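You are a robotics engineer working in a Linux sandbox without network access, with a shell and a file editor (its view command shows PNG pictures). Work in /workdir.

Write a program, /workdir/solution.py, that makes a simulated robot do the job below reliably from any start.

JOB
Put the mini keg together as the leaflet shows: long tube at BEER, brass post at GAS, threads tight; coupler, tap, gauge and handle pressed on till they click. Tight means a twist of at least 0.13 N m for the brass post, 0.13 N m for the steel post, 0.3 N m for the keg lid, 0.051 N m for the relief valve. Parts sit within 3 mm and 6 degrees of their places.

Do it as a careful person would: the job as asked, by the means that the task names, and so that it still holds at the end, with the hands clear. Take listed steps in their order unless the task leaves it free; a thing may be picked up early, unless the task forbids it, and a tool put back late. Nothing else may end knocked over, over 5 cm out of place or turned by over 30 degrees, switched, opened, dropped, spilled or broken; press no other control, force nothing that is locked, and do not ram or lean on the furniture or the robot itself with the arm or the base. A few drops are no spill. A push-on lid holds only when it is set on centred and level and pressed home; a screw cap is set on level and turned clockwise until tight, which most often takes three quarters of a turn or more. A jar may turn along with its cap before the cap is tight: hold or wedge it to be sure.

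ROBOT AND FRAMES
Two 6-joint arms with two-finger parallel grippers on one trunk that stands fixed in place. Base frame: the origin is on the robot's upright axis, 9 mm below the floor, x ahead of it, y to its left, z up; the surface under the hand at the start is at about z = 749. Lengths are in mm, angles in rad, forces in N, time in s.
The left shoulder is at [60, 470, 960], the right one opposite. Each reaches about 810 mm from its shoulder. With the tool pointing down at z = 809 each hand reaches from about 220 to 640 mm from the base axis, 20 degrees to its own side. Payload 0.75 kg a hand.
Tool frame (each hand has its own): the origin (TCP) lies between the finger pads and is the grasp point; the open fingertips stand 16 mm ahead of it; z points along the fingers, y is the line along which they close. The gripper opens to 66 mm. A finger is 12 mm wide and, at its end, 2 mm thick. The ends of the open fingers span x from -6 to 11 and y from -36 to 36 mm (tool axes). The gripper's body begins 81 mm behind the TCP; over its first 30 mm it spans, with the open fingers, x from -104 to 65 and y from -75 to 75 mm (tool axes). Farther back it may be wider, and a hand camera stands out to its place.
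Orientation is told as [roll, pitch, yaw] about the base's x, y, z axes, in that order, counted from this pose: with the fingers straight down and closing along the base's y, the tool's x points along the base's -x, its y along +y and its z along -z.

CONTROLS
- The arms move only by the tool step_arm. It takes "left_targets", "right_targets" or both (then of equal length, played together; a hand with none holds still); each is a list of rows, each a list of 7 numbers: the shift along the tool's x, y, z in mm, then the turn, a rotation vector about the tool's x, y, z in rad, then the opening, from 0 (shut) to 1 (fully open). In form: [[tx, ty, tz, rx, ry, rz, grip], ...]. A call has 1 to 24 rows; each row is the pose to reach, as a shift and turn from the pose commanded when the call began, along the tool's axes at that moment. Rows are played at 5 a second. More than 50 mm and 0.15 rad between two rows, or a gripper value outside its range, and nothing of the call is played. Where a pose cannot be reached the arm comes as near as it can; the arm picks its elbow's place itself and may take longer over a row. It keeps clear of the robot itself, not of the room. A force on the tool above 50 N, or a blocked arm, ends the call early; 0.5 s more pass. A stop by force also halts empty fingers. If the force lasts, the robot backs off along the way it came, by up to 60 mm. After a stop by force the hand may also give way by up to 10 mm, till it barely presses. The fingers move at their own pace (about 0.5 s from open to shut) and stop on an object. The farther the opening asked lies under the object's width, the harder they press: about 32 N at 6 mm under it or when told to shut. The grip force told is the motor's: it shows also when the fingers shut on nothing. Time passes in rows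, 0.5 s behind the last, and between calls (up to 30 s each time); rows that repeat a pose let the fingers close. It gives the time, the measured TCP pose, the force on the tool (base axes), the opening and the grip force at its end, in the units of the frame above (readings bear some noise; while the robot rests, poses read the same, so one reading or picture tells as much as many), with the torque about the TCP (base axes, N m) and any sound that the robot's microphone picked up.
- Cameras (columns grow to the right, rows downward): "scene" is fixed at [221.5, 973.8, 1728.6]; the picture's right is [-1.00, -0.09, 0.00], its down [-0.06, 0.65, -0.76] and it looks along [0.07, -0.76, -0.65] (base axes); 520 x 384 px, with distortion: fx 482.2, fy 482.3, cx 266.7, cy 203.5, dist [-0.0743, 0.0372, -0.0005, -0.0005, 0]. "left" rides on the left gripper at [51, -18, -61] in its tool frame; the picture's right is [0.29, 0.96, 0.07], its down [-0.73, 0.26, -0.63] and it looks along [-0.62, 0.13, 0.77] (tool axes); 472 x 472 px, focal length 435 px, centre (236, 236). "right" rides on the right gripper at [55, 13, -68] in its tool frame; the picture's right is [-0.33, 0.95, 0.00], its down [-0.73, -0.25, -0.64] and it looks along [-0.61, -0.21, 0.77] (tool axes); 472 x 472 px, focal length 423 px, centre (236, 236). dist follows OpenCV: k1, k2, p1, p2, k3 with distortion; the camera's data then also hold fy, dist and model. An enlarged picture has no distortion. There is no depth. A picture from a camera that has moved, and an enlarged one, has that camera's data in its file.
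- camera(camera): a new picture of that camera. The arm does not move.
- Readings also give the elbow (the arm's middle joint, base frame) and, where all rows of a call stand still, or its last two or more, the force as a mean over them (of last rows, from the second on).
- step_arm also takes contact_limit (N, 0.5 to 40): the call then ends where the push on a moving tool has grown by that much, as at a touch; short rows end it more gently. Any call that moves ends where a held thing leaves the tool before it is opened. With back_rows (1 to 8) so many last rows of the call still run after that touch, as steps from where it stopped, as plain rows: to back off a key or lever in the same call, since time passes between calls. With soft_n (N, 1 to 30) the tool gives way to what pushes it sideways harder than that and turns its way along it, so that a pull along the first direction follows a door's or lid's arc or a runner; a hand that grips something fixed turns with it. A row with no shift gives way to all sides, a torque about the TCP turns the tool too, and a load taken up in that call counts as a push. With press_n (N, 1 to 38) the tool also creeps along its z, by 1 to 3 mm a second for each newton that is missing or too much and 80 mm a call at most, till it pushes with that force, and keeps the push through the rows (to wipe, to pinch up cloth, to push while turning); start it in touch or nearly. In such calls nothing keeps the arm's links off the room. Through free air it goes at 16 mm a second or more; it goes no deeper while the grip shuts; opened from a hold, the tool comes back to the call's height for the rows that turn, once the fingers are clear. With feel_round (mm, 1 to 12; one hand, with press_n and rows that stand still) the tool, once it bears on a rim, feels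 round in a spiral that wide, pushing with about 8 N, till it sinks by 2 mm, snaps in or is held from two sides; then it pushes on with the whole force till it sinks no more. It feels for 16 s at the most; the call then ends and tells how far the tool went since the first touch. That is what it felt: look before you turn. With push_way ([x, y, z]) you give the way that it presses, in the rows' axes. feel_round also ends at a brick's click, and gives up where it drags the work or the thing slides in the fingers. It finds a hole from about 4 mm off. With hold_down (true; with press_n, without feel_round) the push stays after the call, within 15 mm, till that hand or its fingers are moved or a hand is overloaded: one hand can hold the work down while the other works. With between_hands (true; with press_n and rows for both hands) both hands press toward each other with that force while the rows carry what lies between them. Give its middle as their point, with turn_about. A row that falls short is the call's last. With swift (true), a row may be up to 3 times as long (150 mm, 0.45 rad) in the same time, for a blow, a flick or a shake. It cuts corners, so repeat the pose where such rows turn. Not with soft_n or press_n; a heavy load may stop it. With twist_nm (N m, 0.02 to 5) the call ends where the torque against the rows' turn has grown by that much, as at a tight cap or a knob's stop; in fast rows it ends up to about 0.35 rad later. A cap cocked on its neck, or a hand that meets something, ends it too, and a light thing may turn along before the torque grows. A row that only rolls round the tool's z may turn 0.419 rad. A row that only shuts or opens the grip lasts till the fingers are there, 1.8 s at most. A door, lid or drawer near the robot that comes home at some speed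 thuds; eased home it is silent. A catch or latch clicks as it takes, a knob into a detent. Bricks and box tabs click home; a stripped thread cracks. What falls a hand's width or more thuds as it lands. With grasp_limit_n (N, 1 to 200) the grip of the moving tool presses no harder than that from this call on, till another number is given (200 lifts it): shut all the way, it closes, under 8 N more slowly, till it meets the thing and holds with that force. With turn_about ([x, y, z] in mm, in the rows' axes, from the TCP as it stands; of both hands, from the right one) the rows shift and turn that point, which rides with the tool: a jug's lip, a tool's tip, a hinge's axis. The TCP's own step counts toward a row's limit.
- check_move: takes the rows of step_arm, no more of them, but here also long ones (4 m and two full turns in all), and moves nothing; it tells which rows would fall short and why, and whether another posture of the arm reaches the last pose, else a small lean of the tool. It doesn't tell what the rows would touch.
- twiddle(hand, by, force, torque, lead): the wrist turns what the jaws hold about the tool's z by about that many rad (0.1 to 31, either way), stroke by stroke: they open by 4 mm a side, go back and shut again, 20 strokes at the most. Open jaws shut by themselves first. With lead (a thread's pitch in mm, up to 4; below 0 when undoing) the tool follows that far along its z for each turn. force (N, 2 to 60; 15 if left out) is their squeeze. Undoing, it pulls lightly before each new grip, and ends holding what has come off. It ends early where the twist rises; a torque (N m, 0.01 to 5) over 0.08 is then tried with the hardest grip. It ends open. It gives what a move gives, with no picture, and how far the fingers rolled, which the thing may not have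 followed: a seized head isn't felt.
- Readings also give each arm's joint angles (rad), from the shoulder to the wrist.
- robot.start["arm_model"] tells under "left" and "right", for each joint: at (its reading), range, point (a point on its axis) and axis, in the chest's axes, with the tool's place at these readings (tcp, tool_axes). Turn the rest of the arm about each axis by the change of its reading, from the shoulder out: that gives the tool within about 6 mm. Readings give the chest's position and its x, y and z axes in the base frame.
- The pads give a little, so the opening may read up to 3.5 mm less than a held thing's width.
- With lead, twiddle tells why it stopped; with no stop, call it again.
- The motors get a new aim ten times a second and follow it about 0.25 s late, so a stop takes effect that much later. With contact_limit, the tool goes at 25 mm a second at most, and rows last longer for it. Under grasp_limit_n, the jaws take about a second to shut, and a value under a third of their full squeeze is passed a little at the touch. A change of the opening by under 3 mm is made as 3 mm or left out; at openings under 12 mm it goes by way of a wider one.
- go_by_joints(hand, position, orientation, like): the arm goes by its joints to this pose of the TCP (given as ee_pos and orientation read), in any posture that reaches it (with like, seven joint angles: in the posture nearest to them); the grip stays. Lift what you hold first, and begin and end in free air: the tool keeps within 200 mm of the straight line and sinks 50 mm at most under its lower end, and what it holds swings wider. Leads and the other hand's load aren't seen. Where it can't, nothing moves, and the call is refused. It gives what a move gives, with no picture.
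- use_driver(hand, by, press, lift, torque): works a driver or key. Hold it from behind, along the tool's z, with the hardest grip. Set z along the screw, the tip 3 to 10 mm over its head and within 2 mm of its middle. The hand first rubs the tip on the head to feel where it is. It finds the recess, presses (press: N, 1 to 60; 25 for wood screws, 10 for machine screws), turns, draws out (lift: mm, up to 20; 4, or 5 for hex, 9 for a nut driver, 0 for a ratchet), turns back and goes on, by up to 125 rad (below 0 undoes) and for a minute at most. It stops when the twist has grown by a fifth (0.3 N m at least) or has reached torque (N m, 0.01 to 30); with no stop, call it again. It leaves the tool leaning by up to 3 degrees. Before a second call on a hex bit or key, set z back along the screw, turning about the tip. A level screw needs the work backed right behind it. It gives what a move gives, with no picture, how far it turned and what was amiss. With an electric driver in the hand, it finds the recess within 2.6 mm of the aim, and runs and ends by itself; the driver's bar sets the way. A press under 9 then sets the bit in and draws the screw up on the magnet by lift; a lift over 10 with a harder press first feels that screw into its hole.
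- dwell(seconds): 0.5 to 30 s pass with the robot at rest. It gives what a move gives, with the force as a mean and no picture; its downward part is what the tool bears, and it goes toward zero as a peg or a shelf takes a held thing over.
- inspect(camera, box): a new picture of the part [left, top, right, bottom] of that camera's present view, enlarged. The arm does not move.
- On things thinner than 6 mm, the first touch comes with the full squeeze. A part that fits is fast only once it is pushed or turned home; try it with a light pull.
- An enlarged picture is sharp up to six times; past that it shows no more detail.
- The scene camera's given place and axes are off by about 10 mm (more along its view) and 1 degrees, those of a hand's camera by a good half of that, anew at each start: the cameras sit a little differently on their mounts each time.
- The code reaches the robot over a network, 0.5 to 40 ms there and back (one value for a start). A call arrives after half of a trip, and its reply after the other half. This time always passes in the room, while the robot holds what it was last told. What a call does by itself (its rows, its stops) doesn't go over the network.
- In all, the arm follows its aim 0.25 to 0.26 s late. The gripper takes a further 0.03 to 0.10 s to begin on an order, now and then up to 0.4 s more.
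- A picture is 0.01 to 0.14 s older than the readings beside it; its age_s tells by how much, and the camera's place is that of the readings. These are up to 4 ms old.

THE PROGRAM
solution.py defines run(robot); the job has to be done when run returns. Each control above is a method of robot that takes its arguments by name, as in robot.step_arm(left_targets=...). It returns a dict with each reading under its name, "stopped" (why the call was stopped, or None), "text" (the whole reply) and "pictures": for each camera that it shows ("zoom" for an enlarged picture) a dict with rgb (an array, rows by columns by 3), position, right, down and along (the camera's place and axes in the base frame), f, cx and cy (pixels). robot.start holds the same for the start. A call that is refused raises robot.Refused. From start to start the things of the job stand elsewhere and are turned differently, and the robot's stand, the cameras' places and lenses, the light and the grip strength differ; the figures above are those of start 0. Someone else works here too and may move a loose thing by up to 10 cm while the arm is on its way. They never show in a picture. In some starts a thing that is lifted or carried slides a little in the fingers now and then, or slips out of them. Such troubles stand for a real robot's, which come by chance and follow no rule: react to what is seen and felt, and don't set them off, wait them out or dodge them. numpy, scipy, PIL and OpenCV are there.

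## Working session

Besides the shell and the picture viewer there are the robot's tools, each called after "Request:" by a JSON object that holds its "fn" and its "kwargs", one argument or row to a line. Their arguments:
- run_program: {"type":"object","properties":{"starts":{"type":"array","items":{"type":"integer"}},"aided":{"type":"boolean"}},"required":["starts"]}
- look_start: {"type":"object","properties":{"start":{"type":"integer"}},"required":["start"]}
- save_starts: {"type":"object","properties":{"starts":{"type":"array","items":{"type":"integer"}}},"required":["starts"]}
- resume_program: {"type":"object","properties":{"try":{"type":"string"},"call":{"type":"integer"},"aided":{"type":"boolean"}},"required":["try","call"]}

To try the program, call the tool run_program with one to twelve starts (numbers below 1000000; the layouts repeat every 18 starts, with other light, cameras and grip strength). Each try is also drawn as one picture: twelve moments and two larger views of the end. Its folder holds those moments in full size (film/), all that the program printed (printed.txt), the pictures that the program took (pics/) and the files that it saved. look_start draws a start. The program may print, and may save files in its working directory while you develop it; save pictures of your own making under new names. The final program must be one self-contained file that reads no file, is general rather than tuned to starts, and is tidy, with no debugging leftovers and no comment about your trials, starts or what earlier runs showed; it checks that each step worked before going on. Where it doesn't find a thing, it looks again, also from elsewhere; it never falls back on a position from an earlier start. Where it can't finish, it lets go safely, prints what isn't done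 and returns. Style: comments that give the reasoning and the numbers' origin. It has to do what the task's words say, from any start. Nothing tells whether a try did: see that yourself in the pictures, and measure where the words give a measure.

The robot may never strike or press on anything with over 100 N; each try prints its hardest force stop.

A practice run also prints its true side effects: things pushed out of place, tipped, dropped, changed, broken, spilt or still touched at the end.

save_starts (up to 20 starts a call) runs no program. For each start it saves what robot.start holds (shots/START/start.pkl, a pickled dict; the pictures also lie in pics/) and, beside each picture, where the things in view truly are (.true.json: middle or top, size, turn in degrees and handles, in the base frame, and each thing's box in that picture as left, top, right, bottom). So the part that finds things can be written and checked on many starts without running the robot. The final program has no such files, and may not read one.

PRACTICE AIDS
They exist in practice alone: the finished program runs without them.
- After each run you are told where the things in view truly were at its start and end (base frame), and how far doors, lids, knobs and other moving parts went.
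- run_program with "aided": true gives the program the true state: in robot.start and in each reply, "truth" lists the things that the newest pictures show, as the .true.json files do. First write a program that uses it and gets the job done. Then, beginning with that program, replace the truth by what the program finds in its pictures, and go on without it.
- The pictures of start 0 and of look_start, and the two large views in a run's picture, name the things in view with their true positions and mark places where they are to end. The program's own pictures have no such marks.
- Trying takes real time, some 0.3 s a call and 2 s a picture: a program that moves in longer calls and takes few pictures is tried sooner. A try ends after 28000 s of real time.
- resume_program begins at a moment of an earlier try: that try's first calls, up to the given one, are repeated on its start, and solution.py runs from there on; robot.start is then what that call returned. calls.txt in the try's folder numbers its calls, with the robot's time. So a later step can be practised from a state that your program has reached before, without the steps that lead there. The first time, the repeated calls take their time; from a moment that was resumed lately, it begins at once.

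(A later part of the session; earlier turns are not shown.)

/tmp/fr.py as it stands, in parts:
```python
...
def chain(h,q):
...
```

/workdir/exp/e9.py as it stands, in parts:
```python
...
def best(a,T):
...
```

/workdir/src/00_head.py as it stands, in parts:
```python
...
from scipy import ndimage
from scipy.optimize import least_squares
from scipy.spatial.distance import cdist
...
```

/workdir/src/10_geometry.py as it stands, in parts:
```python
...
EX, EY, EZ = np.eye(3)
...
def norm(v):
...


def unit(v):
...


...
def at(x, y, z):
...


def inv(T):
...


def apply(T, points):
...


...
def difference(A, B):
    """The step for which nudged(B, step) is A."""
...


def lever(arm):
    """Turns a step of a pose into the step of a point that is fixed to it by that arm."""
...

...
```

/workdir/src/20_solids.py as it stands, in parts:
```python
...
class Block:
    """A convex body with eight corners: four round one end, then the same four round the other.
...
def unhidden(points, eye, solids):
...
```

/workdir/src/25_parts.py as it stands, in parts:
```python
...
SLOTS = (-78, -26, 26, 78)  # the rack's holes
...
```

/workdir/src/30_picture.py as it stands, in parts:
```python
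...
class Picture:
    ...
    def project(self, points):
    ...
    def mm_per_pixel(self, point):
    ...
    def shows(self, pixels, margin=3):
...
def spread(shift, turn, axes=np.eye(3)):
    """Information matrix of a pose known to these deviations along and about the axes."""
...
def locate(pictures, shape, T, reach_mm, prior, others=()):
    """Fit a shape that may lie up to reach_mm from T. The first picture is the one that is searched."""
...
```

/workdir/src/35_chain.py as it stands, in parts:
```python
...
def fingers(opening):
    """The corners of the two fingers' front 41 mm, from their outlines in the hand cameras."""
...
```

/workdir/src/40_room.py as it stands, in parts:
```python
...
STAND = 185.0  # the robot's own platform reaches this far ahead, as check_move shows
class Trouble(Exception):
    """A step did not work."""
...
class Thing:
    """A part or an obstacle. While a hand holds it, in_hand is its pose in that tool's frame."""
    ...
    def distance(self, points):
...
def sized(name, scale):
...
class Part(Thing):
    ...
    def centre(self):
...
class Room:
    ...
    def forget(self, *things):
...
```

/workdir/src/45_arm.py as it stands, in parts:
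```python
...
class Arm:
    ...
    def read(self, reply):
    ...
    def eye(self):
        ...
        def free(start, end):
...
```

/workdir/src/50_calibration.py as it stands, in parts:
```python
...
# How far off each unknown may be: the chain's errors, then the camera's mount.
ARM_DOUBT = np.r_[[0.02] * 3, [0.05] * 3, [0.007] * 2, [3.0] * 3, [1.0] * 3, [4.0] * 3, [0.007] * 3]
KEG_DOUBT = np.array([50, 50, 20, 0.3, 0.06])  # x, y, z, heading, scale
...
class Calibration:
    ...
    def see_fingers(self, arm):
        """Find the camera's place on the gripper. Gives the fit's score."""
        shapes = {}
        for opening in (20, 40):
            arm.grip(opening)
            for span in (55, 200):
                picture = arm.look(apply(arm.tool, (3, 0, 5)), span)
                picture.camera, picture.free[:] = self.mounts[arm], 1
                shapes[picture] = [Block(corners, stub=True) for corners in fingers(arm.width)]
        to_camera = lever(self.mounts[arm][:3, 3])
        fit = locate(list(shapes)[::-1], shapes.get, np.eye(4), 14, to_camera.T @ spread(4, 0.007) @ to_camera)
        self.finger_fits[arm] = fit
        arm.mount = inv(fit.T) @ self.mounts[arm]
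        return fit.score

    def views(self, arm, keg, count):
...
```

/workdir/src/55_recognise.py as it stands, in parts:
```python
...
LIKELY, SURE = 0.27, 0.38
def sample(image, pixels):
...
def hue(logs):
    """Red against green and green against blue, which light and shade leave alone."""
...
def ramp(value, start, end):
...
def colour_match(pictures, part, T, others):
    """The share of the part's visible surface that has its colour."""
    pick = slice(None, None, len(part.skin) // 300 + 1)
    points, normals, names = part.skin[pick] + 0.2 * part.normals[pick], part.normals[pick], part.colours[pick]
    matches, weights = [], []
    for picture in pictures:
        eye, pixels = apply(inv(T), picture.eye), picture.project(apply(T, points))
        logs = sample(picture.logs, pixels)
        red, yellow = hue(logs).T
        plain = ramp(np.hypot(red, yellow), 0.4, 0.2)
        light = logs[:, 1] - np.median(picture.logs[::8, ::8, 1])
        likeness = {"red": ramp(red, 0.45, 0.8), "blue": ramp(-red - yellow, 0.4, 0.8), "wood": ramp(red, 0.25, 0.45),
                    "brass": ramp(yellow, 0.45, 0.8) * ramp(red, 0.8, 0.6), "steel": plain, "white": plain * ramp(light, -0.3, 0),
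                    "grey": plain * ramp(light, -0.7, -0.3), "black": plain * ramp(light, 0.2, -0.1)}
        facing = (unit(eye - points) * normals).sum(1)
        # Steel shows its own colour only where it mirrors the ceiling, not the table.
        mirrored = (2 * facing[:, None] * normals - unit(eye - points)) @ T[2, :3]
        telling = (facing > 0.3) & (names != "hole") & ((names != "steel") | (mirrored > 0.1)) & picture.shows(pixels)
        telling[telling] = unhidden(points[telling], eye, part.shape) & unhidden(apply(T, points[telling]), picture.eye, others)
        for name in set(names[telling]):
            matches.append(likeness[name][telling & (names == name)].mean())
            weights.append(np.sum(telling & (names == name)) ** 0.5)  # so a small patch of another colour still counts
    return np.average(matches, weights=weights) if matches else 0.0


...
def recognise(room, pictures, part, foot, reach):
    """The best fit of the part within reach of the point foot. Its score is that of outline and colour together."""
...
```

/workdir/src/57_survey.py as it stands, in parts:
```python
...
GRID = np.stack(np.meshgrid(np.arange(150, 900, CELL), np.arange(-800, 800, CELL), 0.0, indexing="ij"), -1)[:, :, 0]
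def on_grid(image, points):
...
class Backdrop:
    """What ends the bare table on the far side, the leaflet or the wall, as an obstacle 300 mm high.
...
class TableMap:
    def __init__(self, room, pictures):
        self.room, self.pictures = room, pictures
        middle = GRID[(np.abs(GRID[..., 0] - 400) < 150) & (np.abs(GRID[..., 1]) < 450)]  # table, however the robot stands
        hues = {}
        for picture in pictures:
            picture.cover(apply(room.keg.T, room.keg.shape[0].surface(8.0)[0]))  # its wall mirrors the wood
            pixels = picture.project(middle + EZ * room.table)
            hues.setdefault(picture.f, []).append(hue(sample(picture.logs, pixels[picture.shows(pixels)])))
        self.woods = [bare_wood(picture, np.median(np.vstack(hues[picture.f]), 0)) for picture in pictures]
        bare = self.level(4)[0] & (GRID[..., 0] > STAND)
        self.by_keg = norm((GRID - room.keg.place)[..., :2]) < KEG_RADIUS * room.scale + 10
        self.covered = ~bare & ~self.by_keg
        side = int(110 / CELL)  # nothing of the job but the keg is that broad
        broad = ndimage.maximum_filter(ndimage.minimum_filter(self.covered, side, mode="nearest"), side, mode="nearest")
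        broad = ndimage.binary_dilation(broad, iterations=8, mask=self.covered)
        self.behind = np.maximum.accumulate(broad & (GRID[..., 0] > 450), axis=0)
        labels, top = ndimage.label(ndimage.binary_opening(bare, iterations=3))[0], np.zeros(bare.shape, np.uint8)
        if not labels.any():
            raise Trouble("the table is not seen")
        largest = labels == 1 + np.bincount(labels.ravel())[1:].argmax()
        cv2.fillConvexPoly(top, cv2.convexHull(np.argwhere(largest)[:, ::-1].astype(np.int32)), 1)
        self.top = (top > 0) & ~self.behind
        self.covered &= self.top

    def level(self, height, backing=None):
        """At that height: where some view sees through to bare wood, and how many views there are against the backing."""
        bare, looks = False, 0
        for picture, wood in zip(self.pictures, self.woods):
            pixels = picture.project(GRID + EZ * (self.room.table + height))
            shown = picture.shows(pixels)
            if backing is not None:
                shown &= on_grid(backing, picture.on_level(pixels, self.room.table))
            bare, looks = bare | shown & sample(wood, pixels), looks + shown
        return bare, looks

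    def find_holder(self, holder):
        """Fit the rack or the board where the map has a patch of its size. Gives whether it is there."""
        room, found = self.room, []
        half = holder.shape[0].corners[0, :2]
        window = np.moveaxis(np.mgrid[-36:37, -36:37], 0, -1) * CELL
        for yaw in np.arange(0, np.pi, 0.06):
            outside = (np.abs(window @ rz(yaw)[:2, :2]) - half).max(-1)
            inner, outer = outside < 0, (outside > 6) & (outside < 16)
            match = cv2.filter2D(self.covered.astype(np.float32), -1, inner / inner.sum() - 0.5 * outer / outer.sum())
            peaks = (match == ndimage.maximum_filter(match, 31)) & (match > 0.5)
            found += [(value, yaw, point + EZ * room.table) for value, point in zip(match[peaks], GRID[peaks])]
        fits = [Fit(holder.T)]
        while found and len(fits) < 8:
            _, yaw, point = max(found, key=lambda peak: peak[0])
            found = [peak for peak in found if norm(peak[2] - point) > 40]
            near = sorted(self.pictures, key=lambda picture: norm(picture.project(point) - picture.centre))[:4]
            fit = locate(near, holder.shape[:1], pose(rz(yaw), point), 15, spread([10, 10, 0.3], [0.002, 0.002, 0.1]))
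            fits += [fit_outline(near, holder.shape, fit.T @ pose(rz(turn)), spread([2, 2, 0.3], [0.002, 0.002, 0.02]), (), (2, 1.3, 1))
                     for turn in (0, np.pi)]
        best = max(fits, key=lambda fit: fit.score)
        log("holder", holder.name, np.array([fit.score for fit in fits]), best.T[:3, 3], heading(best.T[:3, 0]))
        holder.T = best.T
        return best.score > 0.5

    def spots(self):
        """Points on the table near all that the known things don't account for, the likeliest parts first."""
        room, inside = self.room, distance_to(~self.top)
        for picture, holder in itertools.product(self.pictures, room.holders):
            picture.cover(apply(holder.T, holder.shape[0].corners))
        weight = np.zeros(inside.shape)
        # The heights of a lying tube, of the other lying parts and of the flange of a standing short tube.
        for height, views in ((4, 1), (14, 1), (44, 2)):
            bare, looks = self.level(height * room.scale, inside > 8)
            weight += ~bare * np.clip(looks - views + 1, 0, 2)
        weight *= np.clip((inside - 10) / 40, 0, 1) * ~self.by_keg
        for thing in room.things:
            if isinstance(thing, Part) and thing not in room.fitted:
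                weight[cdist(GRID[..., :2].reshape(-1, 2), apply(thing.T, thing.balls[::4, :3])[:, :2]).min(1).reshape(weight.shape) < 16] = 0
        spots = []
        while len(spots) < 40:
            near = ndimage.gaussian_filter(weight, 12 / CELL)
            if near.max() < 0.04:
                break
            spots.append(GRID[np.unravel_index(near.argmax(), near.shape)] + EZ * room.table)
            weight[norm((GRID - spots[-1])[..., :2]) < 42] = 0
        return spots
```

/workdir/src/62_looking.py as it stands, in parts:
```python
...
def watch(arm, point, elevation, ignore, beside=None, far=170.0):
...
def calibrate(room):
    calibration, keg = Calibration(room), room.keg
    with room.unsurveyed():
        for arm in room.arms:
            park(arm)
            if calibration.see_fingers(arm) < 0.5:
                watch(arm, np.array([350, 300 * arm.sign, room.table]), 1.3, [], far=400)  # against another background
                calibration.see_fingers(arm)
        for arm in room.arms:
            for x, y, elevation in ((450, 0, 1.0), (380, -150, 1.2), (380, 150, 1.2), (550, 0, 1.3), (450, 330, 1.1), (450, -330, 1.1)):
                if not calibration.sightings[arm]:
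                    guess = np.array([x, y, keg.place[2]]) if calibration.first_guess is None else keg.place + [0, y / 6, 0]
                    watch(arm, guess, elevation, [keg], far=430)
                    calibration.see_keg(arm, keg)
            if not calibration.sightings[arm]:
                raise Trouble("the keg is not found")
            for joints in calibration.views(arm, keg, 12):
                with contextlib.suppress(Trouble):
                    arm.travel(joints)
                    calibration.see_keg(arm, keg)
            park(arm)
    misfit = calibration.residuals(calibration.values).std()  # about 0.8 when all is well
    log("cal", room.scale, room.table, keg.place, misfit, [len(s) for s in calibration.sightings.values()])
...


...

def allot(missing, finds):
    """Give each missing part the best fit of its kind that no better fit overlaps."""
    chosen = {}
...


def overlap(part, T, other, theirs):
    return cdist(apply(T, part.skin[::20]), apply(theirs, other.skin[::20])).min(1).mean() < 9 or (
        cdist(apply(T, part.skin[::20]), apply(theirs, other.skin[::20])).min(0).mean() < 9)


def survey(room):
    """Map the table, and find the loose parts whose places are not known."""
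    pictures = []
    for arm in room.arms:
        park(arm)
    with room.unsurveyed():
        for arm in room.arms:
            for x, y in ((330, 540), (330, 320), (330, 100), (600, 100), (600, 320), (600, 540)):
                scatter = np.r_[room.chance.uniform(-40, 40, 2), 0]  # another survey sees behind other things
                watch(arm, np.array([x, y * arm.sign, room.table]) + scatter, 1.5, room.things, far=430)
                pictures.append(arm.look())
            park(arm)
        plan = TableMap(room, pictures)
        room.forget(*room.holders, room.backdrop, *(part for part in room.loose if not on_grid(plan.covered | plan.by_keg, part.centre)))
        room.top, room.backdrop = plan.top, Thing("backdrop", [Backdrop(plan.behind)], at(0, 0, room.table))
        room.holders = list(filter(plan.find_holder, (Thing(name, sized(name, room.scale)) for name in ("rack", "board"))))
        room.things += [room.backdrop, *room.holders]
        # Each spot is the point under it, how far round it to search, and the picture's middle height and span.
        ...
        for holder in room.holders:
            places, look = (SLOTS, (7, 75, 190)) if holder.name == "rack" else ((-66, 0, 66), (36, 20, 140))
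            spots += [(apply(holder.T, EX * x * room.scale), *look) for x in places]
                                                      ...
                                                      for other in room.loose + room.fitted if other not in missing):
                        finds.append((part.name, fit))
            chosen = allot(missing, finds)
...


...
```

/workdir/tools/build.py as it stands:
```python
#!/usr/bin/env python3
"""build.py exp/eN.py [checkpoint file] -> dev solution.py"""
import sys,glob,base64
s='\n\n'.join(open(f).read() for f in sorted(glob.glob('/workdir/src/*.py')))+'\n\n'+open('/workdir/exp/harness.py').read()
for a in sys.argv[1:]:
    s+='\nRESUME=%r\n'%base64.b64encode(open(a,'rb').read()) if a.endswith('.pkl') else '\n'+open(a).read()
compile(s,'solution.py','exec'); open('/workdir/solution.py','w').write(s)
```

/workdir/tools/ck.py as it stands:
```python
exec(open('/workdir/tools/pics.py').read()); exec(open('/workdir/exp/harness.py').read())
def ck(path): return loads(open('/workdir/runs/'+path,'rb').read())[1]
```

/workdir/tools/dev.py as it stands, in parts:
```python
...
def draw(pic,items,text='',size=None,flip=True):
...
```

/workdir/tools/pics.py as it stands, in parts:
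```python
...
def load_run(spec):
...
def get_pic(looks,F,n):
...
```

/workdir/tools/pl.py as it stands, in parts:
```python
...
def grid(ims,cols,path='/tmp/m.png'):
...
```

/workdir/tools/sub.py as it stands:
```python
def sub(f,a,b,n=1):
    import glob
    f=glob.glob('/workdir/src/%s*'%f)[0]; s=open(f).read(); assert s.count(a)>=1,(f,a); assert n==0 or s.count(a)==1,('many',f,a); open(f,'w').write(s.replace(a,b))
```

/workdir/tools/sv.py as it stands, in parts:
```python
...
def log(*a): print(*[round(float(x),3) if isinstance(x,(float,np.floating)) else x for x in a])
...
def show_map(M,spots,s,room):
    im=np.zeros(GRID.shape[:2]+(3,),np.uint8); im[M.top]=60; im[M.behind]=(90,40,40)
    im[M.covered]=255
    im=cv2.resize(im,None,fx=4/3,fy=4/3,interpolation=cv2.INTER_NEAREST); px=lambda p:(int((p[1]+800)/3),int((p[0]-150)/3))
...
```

```bash
cd /workdir && cat > /tmp/a.py <<'E'
exec(open('/workdir/tools/sv.py').read())
ims=[]
for spec in ['34:%d'%s for s in(0,1,2,4,5,6,8,9)]+['33:3','33:7']:
    d,C,looks,F=load_run(spec); room=ck(os.path.basename(d)+'/ck_cal.pkl')
    for arm in room.arms:
        ns=[n for n in sorted(looks) if looks[n]['side']==arm.side][:4]; shapes={}
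        for n in ns:
            p=get_pic(looks,F,n); p.camera=arm.given_mount; p.free[:]=1; shapes[p]=[Block(c,stub=True) for c in fingers(looks[n]['width'])]
        tc=lever(arm.given_mount[:3,3]); fit=locate(list(shapes)[::-1],shapes.get,np.eye(4),14,tc.T@spread(4,.007)@tc)
        m=inv(fit.T)@arm.given_mount
        print(spec,arm.side,round(fit.score,2),difference(m,arm.given_mount),'cal-finger',difference(arm.mount,m)[:3],'off',arm.chain.offsets)
        if spec in('34:5','34:8'): ims+=[draw(p,[(shapes[p],fit.T)],spec+arm.side,300) for p in list(shapes)[:2]]
grid(ims,4)
E
python3 /tmp/a.py
```

```text
34:0 left 0.86 [ 1.509  3.171  3.061 -0.001  0.001 -0.003] cal-finger [ 0.016 -0.505  0.254] off [ 0.025  0.007 -0.002 -0.077  0.029  0.048]
34:0 right 0.89 [ 1.572  3.593 -2.71  -0.009  0.005 -0.001] cal-finger [0.279 0.326 0.316] off [ 0.008 -0.006 -0.    -0.016  0.006  0.001]
34:1 left 0.93 [ 3.196  1.714 -1.847  0.008  0.004 -0.011] cal-finger [ 0.245 -0.262  0.116] off [-0.014 -0.007 -0.003  0.025  0.025  0.095]
34:1 right 0.87 [-4.306 -2.446 -1.534  0.009 -0.    -0.006] cal-finger [0.181 0.505 0.284] off [ 0.002 -0.004 -0.003 -0.034  0.057  0.004]
34:2 left 0.93 [-4.481  1.069  4.062  0.004  0.004 -0.004] cal-finger [ 0.208 -0.07   0.151] off [ 0.008 -0.001 -0.006 -0.026 -0.006 -0.002]
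34:2 right 0.92 [ 0.955 -4.204 -5.548 -0.016  0.001  0.   ] cal-finger [0.23  0.398 0.225] off [-0.019 -0.009 -0.012  0.059  0.005  0.011]
34:4 left 0.9 [-0.153  1.902  2.379  0.009 -0.014 -0.007] cal-finger [ 0.148 -0.121  0.142] off [-0.012  0.001 -0.     0.025 -0.001  0.029]
34:4 right 0.89 [-3.026 -5.489  3.404 -0.005 -0.     0.005] cal-finger [ 0.076  0.01  -0.006] off [-0.005  0.     0.003 -0.001  0.02   0.042]
34:5 left 0.89 [ 0.651  1.315  8.718 -0.004  0.003 -0.001] cal-finger [ 0.031 -0.219  0.154] off [ 0.002  0.002 -0.004  0.025  0.041  0.04 ]
34:5 right 0.51 [-0.661  5.318  2.719  0.021  0.005  0.032] cal-finger [  7.529  -2.84  -16.399] off [ 0.002  0.005 -0.006  0.024 -0.01  -0.07 ]
34:6 left 0.92 [-3.3    3.584  8.067  0.004  0.009  0.009] cal-finger [ 0.231 -0.481  0.306] off [-0.019  0.002 -0.011  0.03  -0.021  0.045]
34:6 right 0.91 [-0.002  1.821 -6.512  0.002 -0.006  0.004] cal-finger [0.196 0.257 0.266] off [ 0.007  0.003 -0.002 -0.056  0.019  0.059]
34:8 left 0.92 [ 2.965 -1.601 -4.441  0.006  0.019 -0.011] cal-finger [ 0.156 -0.172  0.132] off [-0.016  0.004  0.002  0.064 -0.036  0.073]
34:8 right 0.92 [ 3.95   0.432 -0.569  0.007  0.009 -0.007] cal-finger [0.094 0.151 0.245] off [ 0.001  0.004 -0.002  0.013 -0.05   0.012]
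34:9 left 0.92 [ 1.291  1.972 -1.144 -0.007  0.007 -0.002] cal-finger [0.213 0.001 0.127] off [-0.019 -0.007  0.001  0.083  0.005 -0.04 ]
34:9 right 0.9 [-9.526 -0.746 10.731 -0.001  0.004  0.001] cal-finger [0.163 0.013 0.097] off [ 0.008 -0.003 -0.    -0.001 -0.029  0.011]
33:3 left 0.91 [ 4.125  2.284  5.76  -0.    -0.     0.   ] cal-finger [ 0.165 -0.264  0.245] off [-0.017  0.001  0.001  0.068 -0.012 -0.062]
33:3 right 0.9 [ 1.42  -3.505 -5.632 -0.004  0.    -0.002] cal-finger [0.303 0.42  0.354] off [ 0.002 -0.008  0.008  0.008 -0.034  0.008]
33:7 left 0.94 [ 3.281 -6.851  1.718 -0.001  0.01  -0.007] cal-finger [ 0.167 -0.236  0.234] off [ 0.01  -0.004  0.006 -0.009  0.003 -0.025]
33:7 right 0.94 [-4.792 -3.253 -3.058 -0.003  0.009  0.   ] cal-finger [0.182 0.175 0.19 ] off [ 0.002 -0.005  0.001  0.02  -0.028  0.083]
```

View /tmp/m.png

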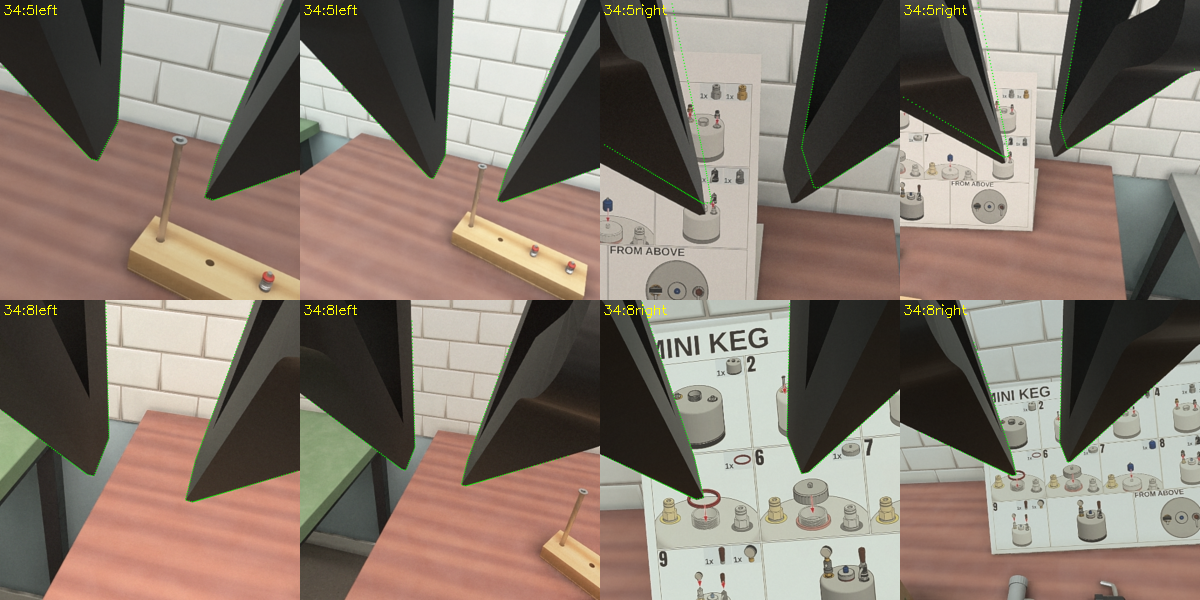

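```bash
cd /workdir && python3 - <<'E'
exec(open('tools/sub.py').read())
sub('50','''        to_camera = lever(self.mounts[arm][:3, 3])
        fit = locate(list(shapes)[::-1], shapes.get, np.eye(4), 14, to_camera.T @ spread(4, 0.007) @ to_camera)
        self.finger_fits[arm] = fit
        arm.mount = inv(fit.T) @ self.mounts[arm]
        return fit.score
''','''        mount = self.mounts[arm]
        prior = lever(mount[:3, 3]).T @ spread(4, 0.007) @ lever(mount[:3, 3])
        for depth in (0, 8, -8, 16, -16, 24, -24):  # the given place is least sure along the camera's view
            fit = locate(list(shapes)[::-1], shapes.get, at(*depth * mount[:3, 2]), 14, prior)
            if fit.score > 0.72:
                self.finger_fits[arm], arm.mount = fit, inv(fit.T) @ mount
                return True
        return False
''')
sub('50','''"""Find the camera's place on the gripper. Gives the fit's score."""''','''"""Find the camera's place on the gripper. Gives whether that worked."""''')
sub('50','[1.0] * 3, [4.0] * 3, [0.007] * 3]','[1.0] * 3, [6.0] * 3, [0.008] * 3]')
sub('62','''            if calibration.see_fingers(arm) < 0.5:
                watch(arm, np.array([350, 300 * arm.sign, room.table]), 1.3, [], far=400)  # against another background
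                calibration.see_fingers(arm)
''','''            if not calibration.see_fingers(arm):
                watch(arm, np.array([350, room.chance.uniform(200, 500) * arm.sign, room.table]), 1.3, [], far=400)
                if not calibration.see_fingers(arm):  # against another background
                    raise Trouble(f"the {arm.side} camera does not see its fingers")
''')
E
python3 tools/pics.py 34:0 5 240 90-98 272-283
```

```text
10
```

View /tmp/m.png

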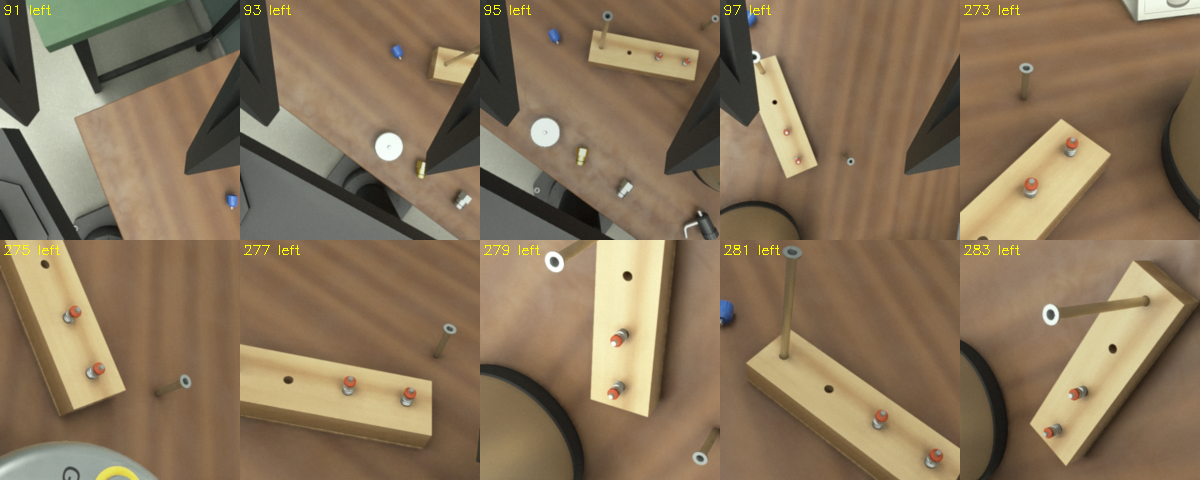

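```bash
cd /workdir && cat >> tools/sv.py <<'E'
def survey2(run,s):
    d,C,looks,F=load_run('%d:%d'%(run,s)); room=ck(os.path.basename(d)+'/ck_cal.pkl')
    n=[int(l.split()[0][1:]) for l in open(d+'/log.txt') if 'holder rack' in l][0]
    return room,[get_pic(looks,F,k) for k in sorted(looks) if k<=n][-12:]
E
cat > /tmp/a.py <<'E'
exec(open('/workdir/tools/sv.py').read())
room,P=survey2(34,0); M=TableMap(room,P); a=show_map(M,M.spots(),0,room)
ims=[cv2.resize(np.where(w[...,None],p.rgb//2+[0,100,0],p.rgb).astype(np.uint8)[::-1,::-1,::-1],(178,178)) for p,w in zip(P,M.woods)]
b=np.vstack([np.hstack(ims[:6]),np.hstack(ims[6:])]); a=cv2.resize(a,(800,375)); cv2.imwrite('/tmp/m.png',np.vstack([np.pad(a,((0,0),(0,b.shape[1]-800),(0,0))),b]))
E
python3 /tmp/a.py
```

```text
(no output)
```

View /tmp/m.png

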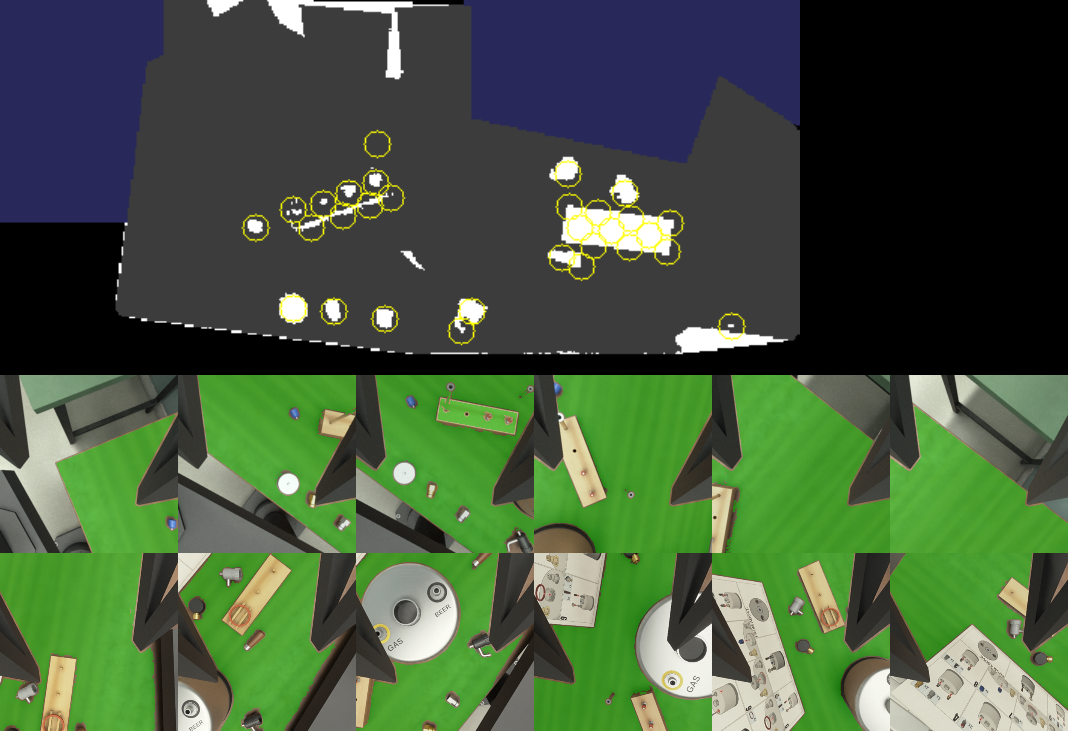

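```bash
cd /workdir && cat >> tools/sv.py <<'E'
def spot_data(run,s):
    d,C,looks,F=load_run('%d:%d'%(run,s)); room=ck(os.path.basename(d)+'/ck_found.pkl'); out=[]
    for l in open(d+'/log.txt'):
        if 'CHECKPOINT found' in l: break
        if 'SPOT' in l:
            n=int(l.split()[0][1:]); foot=np.array(eval(l[l.index('['):l.index(']')+1])); out.append((n,foot,float(l.split()[-1]),[k for k in sorted(looks) if k<=n][-2:]))
    return room,out,lambda k:get_pic(looks,F,k)
E
cat > /tmp/a.py <<'E'
exec(open('/workdir/tools/sv.py').read())
D=collections.defaultdict(list); ims=[]
for run,s in [(34,s) for s in(0,1,2,4,5,6,8,9)]+[(33,7)]:
    room,spots,pic=spot_data(run,s)
    for part in room.parts:
        n,foot,reach,ks=min(spots,key=lambda x:norm((x[1]-part.centre)[:2])); T=part.T
        for k in ks:
            p=pic(k); pts=part.skin+.2*part.normals; eye=apply(inv(T),p.eye); px=p.project(apply(T,pts)); logs=sample(p.logs,px); h=hue(logs)
            facing=(unit(eye-pts)*part.normals).sum(1); mir=(2*facing[:,None]*part.normals-unit(eye-pts))@T[2,:3]
            ok=(facing>.3)&p.shows(px); ok[ok]=unhidden(pts[ok],eye,part.shape)
            med=np.median(p.logs[::8,::8].reshape(-1,3),0); D['bg'].append(np.r_[hue(med),0])
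            for c in set(part.colours):
                for tag,m in (('up',mir>.2),('down',mir<-.1)):
                    sel=ok&(part.colours==c)&m
                    if sel.sum()>8: D[(c,tag)].append(np.r_[np.median(h[sel],0),np.median(logs[sel,1])-med[1]])
        if part.name in('brass post','steel post','handle','coupler','tap','gauge'):
            c=p.project(part.centre).astype(int); r=int(40/p.mm_per_pixel(part.centre)); im=np.pad(p.rgb,((300,300),(300,300),(0,0)))[c[1]-r+300:c[1]+r+300,c[0]-r+300:c[0]+r+300]
            ims.append(cv2.resize(im[::-1,::-1,::-1],(120,120),interpolation=cv2.INTER_AREA))
for k in sorted(D,key=str):
    v=np.array(D[k]); print(k,len(v),*[np.percentile(v[:,i],[2,20,50,80,98]).round(2) for i in range(3)])
grid([ims[j*6+i] for i in range(6) for j in range(9)],9)
E
python3 /tmp/a.py | sed 's/np.str_//'
```

```text
(('black'), 'down') 56 [0.07 0.11 0.16 0.22 0.32] [-0.01  0.09  0.13  0.23  0.63] [-1.25 -1.14 -1.01 -0.83 -0.63]
(('black'), 'up') 70 [-0.06 -0.02  0.03  0.08  0.18] [-0.13  0.    0.03  0.2   0.37] [-0.52 -0.43 -0.31 -0.23 -0.04]
(('blue'), 'down') 18 [-0.38 -0.27 -0.2  -0.15 -0.08] [-0.61 -0.48 -0.42 -0.38 -0.33] [-1.01 -0.79 -0.59 -0.42 -0.37]
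(('blue'), 'up') 18 [-0.5  -0.46 -0.39 -0.35 -0.18] [-0.62 -0.54 -0.45 -0.43 -0.4 ] [-0.15 -0.09 -0.03 -0.    0.09]
(('brass'), 'down') 36 [0.22 0.3  0.35 0.39 0.46] [0.52 0.63 0.72 0.86 1.02] [-0.49 -0.43 -0.25 -0.14 -0.01]
(('brass'), 'up') 36 [0.03 0.07 0.13 0.18 0.24] [0.18 0.38 0.57 0.65 0.76] [0.23 0.29 0.42 0.52 0.71]
(('grey'), 'down') 18 [-0.01  0.02  0.05  0.1   0.13] [-0.09  0.03  0.05  0.08  0.11] [-0.48 -0.32 -0.24 -0.08  0.01]
(('grey'), 'up') 18 [-0.05 -0.03  0.01  0.05  0.07] [-0.13 -0.02  0.02  0.04  0.05] [0.23 0.31 0.39 0.48 0.55]
(('hole'), 'down') 66 [-0.05 -0.03  0.04  0.16  0.53] [-0.11 -0.    0.05  0.14  1.19] [-1.56 -1.06 -0.38 -0.21  0.05]
(('hole'), 'up') 60 [-0.57  0.02  0.08  0.35  0.62] [-0.56  0.01  0.07  0.73  0.99] [-1.76 -1.14 -0.77 -0.25 -0.03]
(('red'), 'down') 54 [0.44 0.6  0.66 0.83 1.02] [0.   0.14 0.21 0.34 0.5 ] [-0.87 -0.69 -0.41 -0.26 -0.03]
(('red'), 'up') 54 [0.59 0.78 0.84 0.89 0.96] [-0.06  0.07  0.17  0.31  0.38] [-0.46 -0.37 -0.3  -0.2  -0.03]
(('steel'), 'down') 169 [0.08 0.15 0.2  0.25 0.31] [0.03 0.12 0.18 0.26 0.34] [-0.67 -0.41 -0.24 -0.08  0.11]
(('steel'), 'up') 165 [-0.05 -0.02  0.03  0.07  0.18] [-0.11 -0.01  0.03  0.06  0.09] [0.04 0.23 0.32 0.46 0.7 ]
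(('wood'), 'down') 18 [0.34 0.38 0.41 0.47 0.51] [0.19 0.31 0.35 0.44 0.46] [-0.99 -0.91 -0.67 -0.51 -0.39]
(('wood'), 'up') 18 [0.29 0.33 0.36 0.39 0.46] [0.13 0.21 0.25 0.29 0.36] [-0.41 -0.29 -0.18 -0.12 -0.03]
bg 234 [0.14 0.18 0.22 0.28 0.35] [0.02 0.08 0.13 0.27 0.41] [0. 0. 0. 0. 0.]
```

View /tmp/m.png

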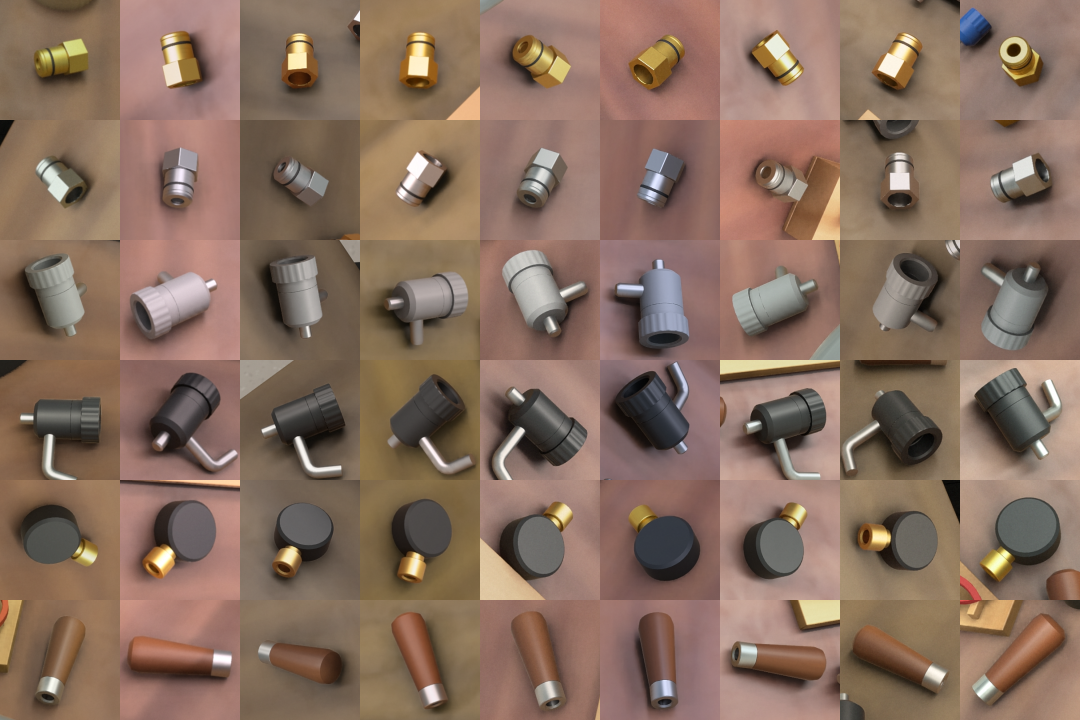

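```bash
cd /workdir && python3 - <<'E'
exec(open('tools/sub.py').read())
s=open('src/55_recognise.py').read()
a=s.index('        plain = ramp('); b=s.index('        telling = (facing')
s=s[:a]+'''        facing = (unit(eye - points) * normals).sum(1)
        # A surface that mirrors the ceiling is lighter than one that mirrors the table, and only there is steel plain.
        mirrored = (2 * facing[:, None] * normals - unit(eye - points)) @ T[2, :3]
        light = logs[:, 1] - np.median(picture.logs[::8, ::8, 1]) - 0.45 * mirrored
        plain = ramp(np.hypot(red, yellow) + 0.1 * mirrored, 0.42, 0.24)
        likeness = {"red": ramp(red, 0.4, 0.65), "blue": ramp(-red - yellow, 0.3, 0.55), "wood": ramp(red, 0.22, 0.34),
                    "brass": ramp(yellow, 0.2, 0.48) * ramp(red, 0.7, 0.5), "steel": plain, "white": plain * ramp(light, -0.3, 0),
                    "grey": plain * ramp(light, -0.6, 0), "black": plain * ramp(light, 0.1, -0.5)}
'''+s[b:]
open('src/55_recognise.py','w').write(s)
sub('00','from scipy.optimize import least_squares','from scipy.optimize import least_squares, linear_sum_assignment')
s=open('src/62_looking.py').read()
a=s.index('def allot('); b=s.index('def survey(')
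s=s[:a]+'''def overlap(part, T, other, theirs):
    apart = cdist(apply(T, part.skin[::20]), apply(theirs, other.skin[::20]))
    return min(apart.min(0).mean(), apart.min(1).mean()) < 9


def allot(missing, finds):
    """Share out the places where something was seen among the missing parts, so that the fits add up best."""
    places = []
    for part, fit in sorted(finds, key=lambda find: -find[1].score):
        fits = next((fits for first, T, fits in places if overlap(part, fit.T, first, T)), {})
        if not fits:
            places.append((part, fit.T, fits))
        fits.setdefault(part.name, fit)
    gains = np.array([[fits[part.name].score - LIKELY if part.name in fits else 0 for *_, fits in places] for part in missing])
    return {missing[i]: places[j][2][missing[i].name] for i, j in zip(*linear_sum_assignment(-gains)) if gains[i, j] > 0}


'''+s[b:]
open('src/62_looking.py','w').write(s)
sub('62','finds.append((part.name, fit))','finds.append((part, fit))')
sub('62','(SLOTS, (7, 75, 190))','(SLOTS, (7, 45, 100))')
sub('62','''        room.forget(*room.holders, room.backdrop, *(part for part in room.loose if not on_grid(plan.covered | plan.by_keg, part.centre)))
        room.top, room.backdrop = plan.top, Thing("backdrop", [Backdrop(plan.behind)], at(0, 0, room.table))
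        room.holders = list(filter(plan.find_holder, (Thing(name, sized(name, room.scale)) for name in ("rack", "board"))))
''','''        room.forget(*room.holders, room.backdrop, *(part for part in room.loose if part.in_hand is None and plan.lacks(part)))
        room.top, room.backdrop = plan.top, Thing("backdrop", [Backdrop(plan.behind)], at(0, 0, room.table))
        seen = filter(plan.find_holder, (Thing(name, sized(name, room.scale)) for name in ("rack", "board")))
        room.holders = list({holder.name: holder for holder in [*room.holders, *seen]}.values())
''')
sub('57','bare = self.level(4)[0] & (GRID[..., 0] > STAND)','bare = (self.level(4)[0] > 0) & (GRID[..., 0] > STAND)')
sub('57','''        """At that height: where some view sees through to bare wood, and how many views there are against the backing."""
        bare, looks = False, 0
''','''        """At that height: how many views see through to bare wood, and how many there are against the backing."""
        bare, looks = 0, 0
''')
sub('57','''            bare, looks = bare | shown & sample(wood, pixels), looks + shown
        return bare, looks
''','''            bare, looks = bare + (shown & sample(wood, pixels)), looks + shown
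        return bare, looks

    def lacks(self, part):
        """Whether most views see bare wood where the part should be. Of a tube, only the flange stands out."""
        point = apply(part.T, EZ * part.length) if "tube" in part.name else apply(part.T, part.skin[len(part.skin) // 2])
        bare, looks = (on_grid(counts, point) for counts in self.level(point[2] - self.room.table))
        return bare > 0.6 * looks
''')
sub('57','''        for yaw in np.arange(0, np.pi, 0.06):
''','''        bare, looks = self.level(holder.shape[0].corners[0, 2])
        covered = np.float32(ramp(bare / np.maximum(looks, 1), 0.8, 0.2) * (self.top & ~self.by_keg))
        for yaw in np.arange(0, np.pi, 0.06):
''')
sub('57','cv2.filter2D(self.covered.astype(np.float32), -1,','cv2.filter2D(covered, -1,')
sub('57','''            weight += ~bare * np.clip(looks - views + 1, 0, 2)
''','''            weight += (bare == 0) * np.clip(looks - views + 1, 0, 2) + 0.3 * (bare == 1) * (looks > 2)  # one view may err
''')
sub('57','self.covered','covered',0)
sub('57','''        covered &= self.top
''','')
sub('80','''    survey(room)
    if sum(part not in room.things for part in room.parts) > 2:
        raise Trouble("several parts are not found")
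''','''    for _ in range(3):  # a part that is still missing then may be hidden behind the keg, and is searched for in its turn
        survey(room)
        if len(room.holders) == 2 and all(part in room.things for part in room.parts):
            break
''')
E
sed -i 's/    im\[M.covered\]=255/    im[(M.level(4)[0]==0)\&M.top]=255/' tools/sv.py
cat > /tmp/a.py <<'E'
exec(open('/workdir/tools/sv.py').read())
from multiprocessing import Pool
cv2.setNumThreads(1)
def log(*a): pass
def job(x):
    run,s=x; room,P=survey2(run,s); M=TableMap(room,P); H=[Thing(n,sized(n,room.scale)) for n in('rack','board')]; ok=[M.find_holder(h) for h in H]; room.holders=H; S=M.spots()
    room,spots,pic=spot_data(run,s); true={p:p.T for p in room.parts}; out=[]; weak=[]; worst=[]
    lack=[p.name for p in room.parts if M.lacks(p)]
    rank=max(min([i for i,f in enumerate(S) if np.abs((f-p.centre)[:2]).max()<30]+[99]) for p in room.parts if min(h.distance(np.r_[p.centre[:2],room.table]) for h in H)>0)
    room.forget(*room.parts); best={}
    for n,foot,reach,ks in spots[:22]:
        V=[pic(k) for k in ks]
        for part in {p.name:p for p in room.parts}.values():
            f=recognise(room,V,part,foot,reach)
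            if f.score>.15:
                m=[p for p in true if overlap(part,f.T,p,true[p])]
                if m and m[0].name==part.name: best[m[0]]=max(best.get(m[0],0),f.score)
                else: worst.append((round(float(f.score),2),part.name,m[0].name if m else n))
    return '%d %s spots %d/%d lack %s weak %s false %s'%(s,all(ok),rank,len(S),lack,[(p.name,round(float(best.get(p,0)),2)) for p in true if best.get(p,0)<.45],sorted(worst,key=lambda w:-w[0])[:3])
with Pool(2) as p:
    for r in p.map(job,[(34,s) for s in(0,1,2,4,5,6,8,9)]+[(33,7),(33,3)]): print(r)
E
time OMP_NUM_THREADS=1 OPENBLAS_NUM_THREADS=1 python3 /tmp/a.py
```

```text
0 True spots 99/14 lack [] weak [('short tube', 0.26), ('long tube', 0.0)] false [(0.35, 'steel post', 'tap'), (0.32, 'short tube', 'coupler'), (0.31, 'brass post', 'steel post')]
1 True spots 99/21 lack [] weak [('tap', 0.43)] false [(0.3, 'tap', 'coupler'), (0.29, 'brass post', 'steel post'), (0.27, 'steel post', 'brass post')]
2 True spots 99/10 lack [] weak [('short tube', 0.41), ('lid', 0.43)] false [(0.33, 'steel post', 'brass post'), (0.3, 'coupler', 'tap'), (0.27, 'brass post', 'steel post')]
4 True spots 99/17 lack [] weak [('gauge', 0.4)] false [(0.28, 'steel post', 'brass post'), (0.26, 'brass post', 'steel post'), (0.22, 'short tube', 'coupler')]
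5 True spots 99/25 lack [] weak [] false [(0.3, 'steel post', 'brass post'), (0.27, 'coupler', 'tap'), (0.25, 'short tube', 'tap')]
6 True spots 99/28 lack [] weak [('coupler', 0.4)] false [(0.43, 'long tube', 206), (0.42, 'long tube', 210), (0.33, 'short tube', 210)]
8 True spots 99/27 lack [] weak [] false [(0.37, 'steel post', 'brass post'), (0.34, 'short tube', 'tap'), (0.29, 'tap', 'coupler')]
9 True spots 99/20 lack [] weak [] false [(0.35, 'steel post', 'brass post'), (0.29, 'brass post', 'steel post'), (0.26, 'coupler', 'tap')]
7 True spots 99/31 lack ['lid', 'tap'] weak [] false [(0.29, 'brass post', 'steel post'), (0.28, 'tap', 'coupler'), (0.28, 'coupler', 'tap')]
3 True spots 99/19 lack ['steel post'] weak [('tap', 0.42), ('handle', 0.0)] false [(0.55, 'handle', 172), (0.31, 'brass post', 'steel post'), (0.24, 'steel post', 'brass post')]
real	5m2.112s
user	8m19.148s
sys	0m1.109s
```

```bash
cd /workdir && python3 - <<'E'
exec(open('tools/sub.py').read())
sub('57','''        point = apply(part.T, EZ * part.length) if "tube" in part.name else apply(part.T, part.skin[len(part.skin) // 2])
''','''        point = apply(part.T, EZ * part.length) if "tube" in part.name else part.centre
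''')
sub('57','return bare > 0.6 * looks','return bare > 0.6 * looks and part.name != "seal"')
E
grep -E "^#(206|210) " runs/034_start6/log.txt | cut -c1-120;  grep -E "short tube" runs/034_start0/log.txt | cut -c1-120 | awk '$5>0.25'; python3 tools/pics.py 34:6 4 250 203-210
python3 tools/build.py exp/job.py runs/033_start7/ck_found.pkl
```

```text
#206 429 SPOT [898.0, 284.0, 742.4] 30
#206 429     short tube 0.271 [0.364 0.271 1.   ] 178.337 [905.832 291.29  746.663]
#206 429     long tube 0.427 [0.429 0.427 1.   ] 163.192 [907.743 294.652 743.833]
#210 438 SPOT [898.0, 348.0, 742.4] 30
#210 438     short tube 0.331 [0.383 0.331 1.   ] 179.224 [907.759 334.595 744.877]
#210 438     long tube 0.419 [0.476 0.419 1.   ] 160.319 [907.802 355.616 744.757]
#210 438     steel post 0.197 [0.265 0.222 0.84 ] 301.436 [912.271 328.184 753.652]
#210 438     coupler 0.237 [0.318 0.238 0.997] 335.808 [913.077 346.283 756.16 ]
#144 266     short tube 0.326 [0.508 0.326 1.   ] 180.314 [ 516.166 -454.767  753.48 ]
#195 398     short tube 0.278 [0.634 0.314 0.838] 150.706 [614.861  46.144 771.107]
#242 516 found short tube 0.278 [614.861  46.144 771.107] [0.026 0.007 1.   ]
#310 643     short tube 0.458 [0.677 0.464 0.979] 151.873 [614.029  45.503 771.679]
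#319 663     short tube 0.36 [0.383 0.407 0.836] 51.291 [ 279.92  -149.687  754.095]
#325 680     short tube 0.325 [0.23  0.621 0.318] 48.682 [534.46   17.904 754.121]
#342 710 found short tube 0.458 [614.029  45.503 771.679] [0.013 0.003 1.   ]
4
```

View /tmp/m.png

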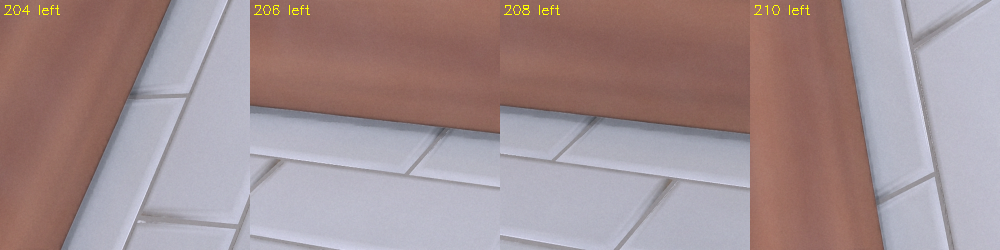

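Request:
{"fn": "resume_program", "kwargs": {
  "try": "033_start7",
  "call": 188,
  "aided": true
}}

```text
start 7: the program ran to its end; ended at 1655 s after 1058 calls; force stops 0; side effects: none; picture: runs/035_start7/film.png
truly, at the start (base frame, mm): mini keg middle [319.0, 37.0, 825.0], turned -175.0 degrees; short gas tube middle [326.0, 323.0, 760.0], turned 88.0 degrees; poppet middle [557.0, 260.0, 775.0], turned 30.0 degrees; long dip tube middle [535.0, 376.0, 819.0], turned -54.0 degrees; poppet middle [568.0, 203.0, 775.0], turned -33.0 degrees; lid seal middle [486.0, -172.0, 757.0], turned -75.0 degrees; brass post middle [372.0, 235.0, 753.0], turned -105.0 degrees; gas coupler middle [567.0, 59.0, 749.0], turned 172.0 degrees; steel post middle [432.0, 257.0, 747.0], turned -74.0 degrees; beer tap middle [317.0, -358.0, 746.0], turned 79.0 degrees; keg lid middle [316.0, 408.0, 748.0], turned -104.0 degrees; relief valve middle [324.0, 239.0, 745.0], turned -104.0 degrees; pressure gauge middle [415.0, -196.0, 745.0], turned -71.0 degrees; tap handle middle [413.0, -127.0, 746.0], turned 151.0 degrees; tube rack middle [552.0, 287.0, 751.0], turned -79.0 degrees; drying board middle [505.0, -244.0, 746.0], turned -75.0 degrees
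truly, at the end (base frame, mm): mini keg middle [318.0, 45.0, 825.0], turned -175.0 degrees; short gas tube middle [388.0, 51.0, 885.0], turned 125.0 degrees; poppet middle [249.0, 38.0, 918.0], turned -9.0 degrees; long dip tube middle [248.0, 39.0, 830.0], turned -110.0 degrees; poppet middle [388.0, 51.0, 918.0], turned -72.0 degrees; lid seal middle [335.0, 66.0, 910.0], turned 29.0 degrees; brass post middle [388.0, 51.0, 916.0], turned -60.0 degrees; gas coupler middle [567.0, 59.0, 749.0], turned 172.0 degrees; steel post middle [248.0, 39.0, 916.0], turned -151.0 degrees; beer tap middle [317.0, -358.0, 746.0], turned 79.0 degrees; keg lid middle [316.0, 408.0, 748.0], turned -104.0 degrees; relief valve middle [324.0, 239.0, 745.0], turned -104.0 degrees; pressure gauge middle [415.0, -196.0, 745.0], turned -71.0 degrees; tap handle middle [413.0, -127.0, 746.0], turned 151.0 degrees; tube rack middle [551.0, 287.0, 751.0], turned -79.0 degrees; drying board middle [505.0, -244.0, 746.0], turned -75.0 degrees
GAVE UP the seal does not go on seal
calls 1246 clock 1655.4 cpu 151 wall 1574
```

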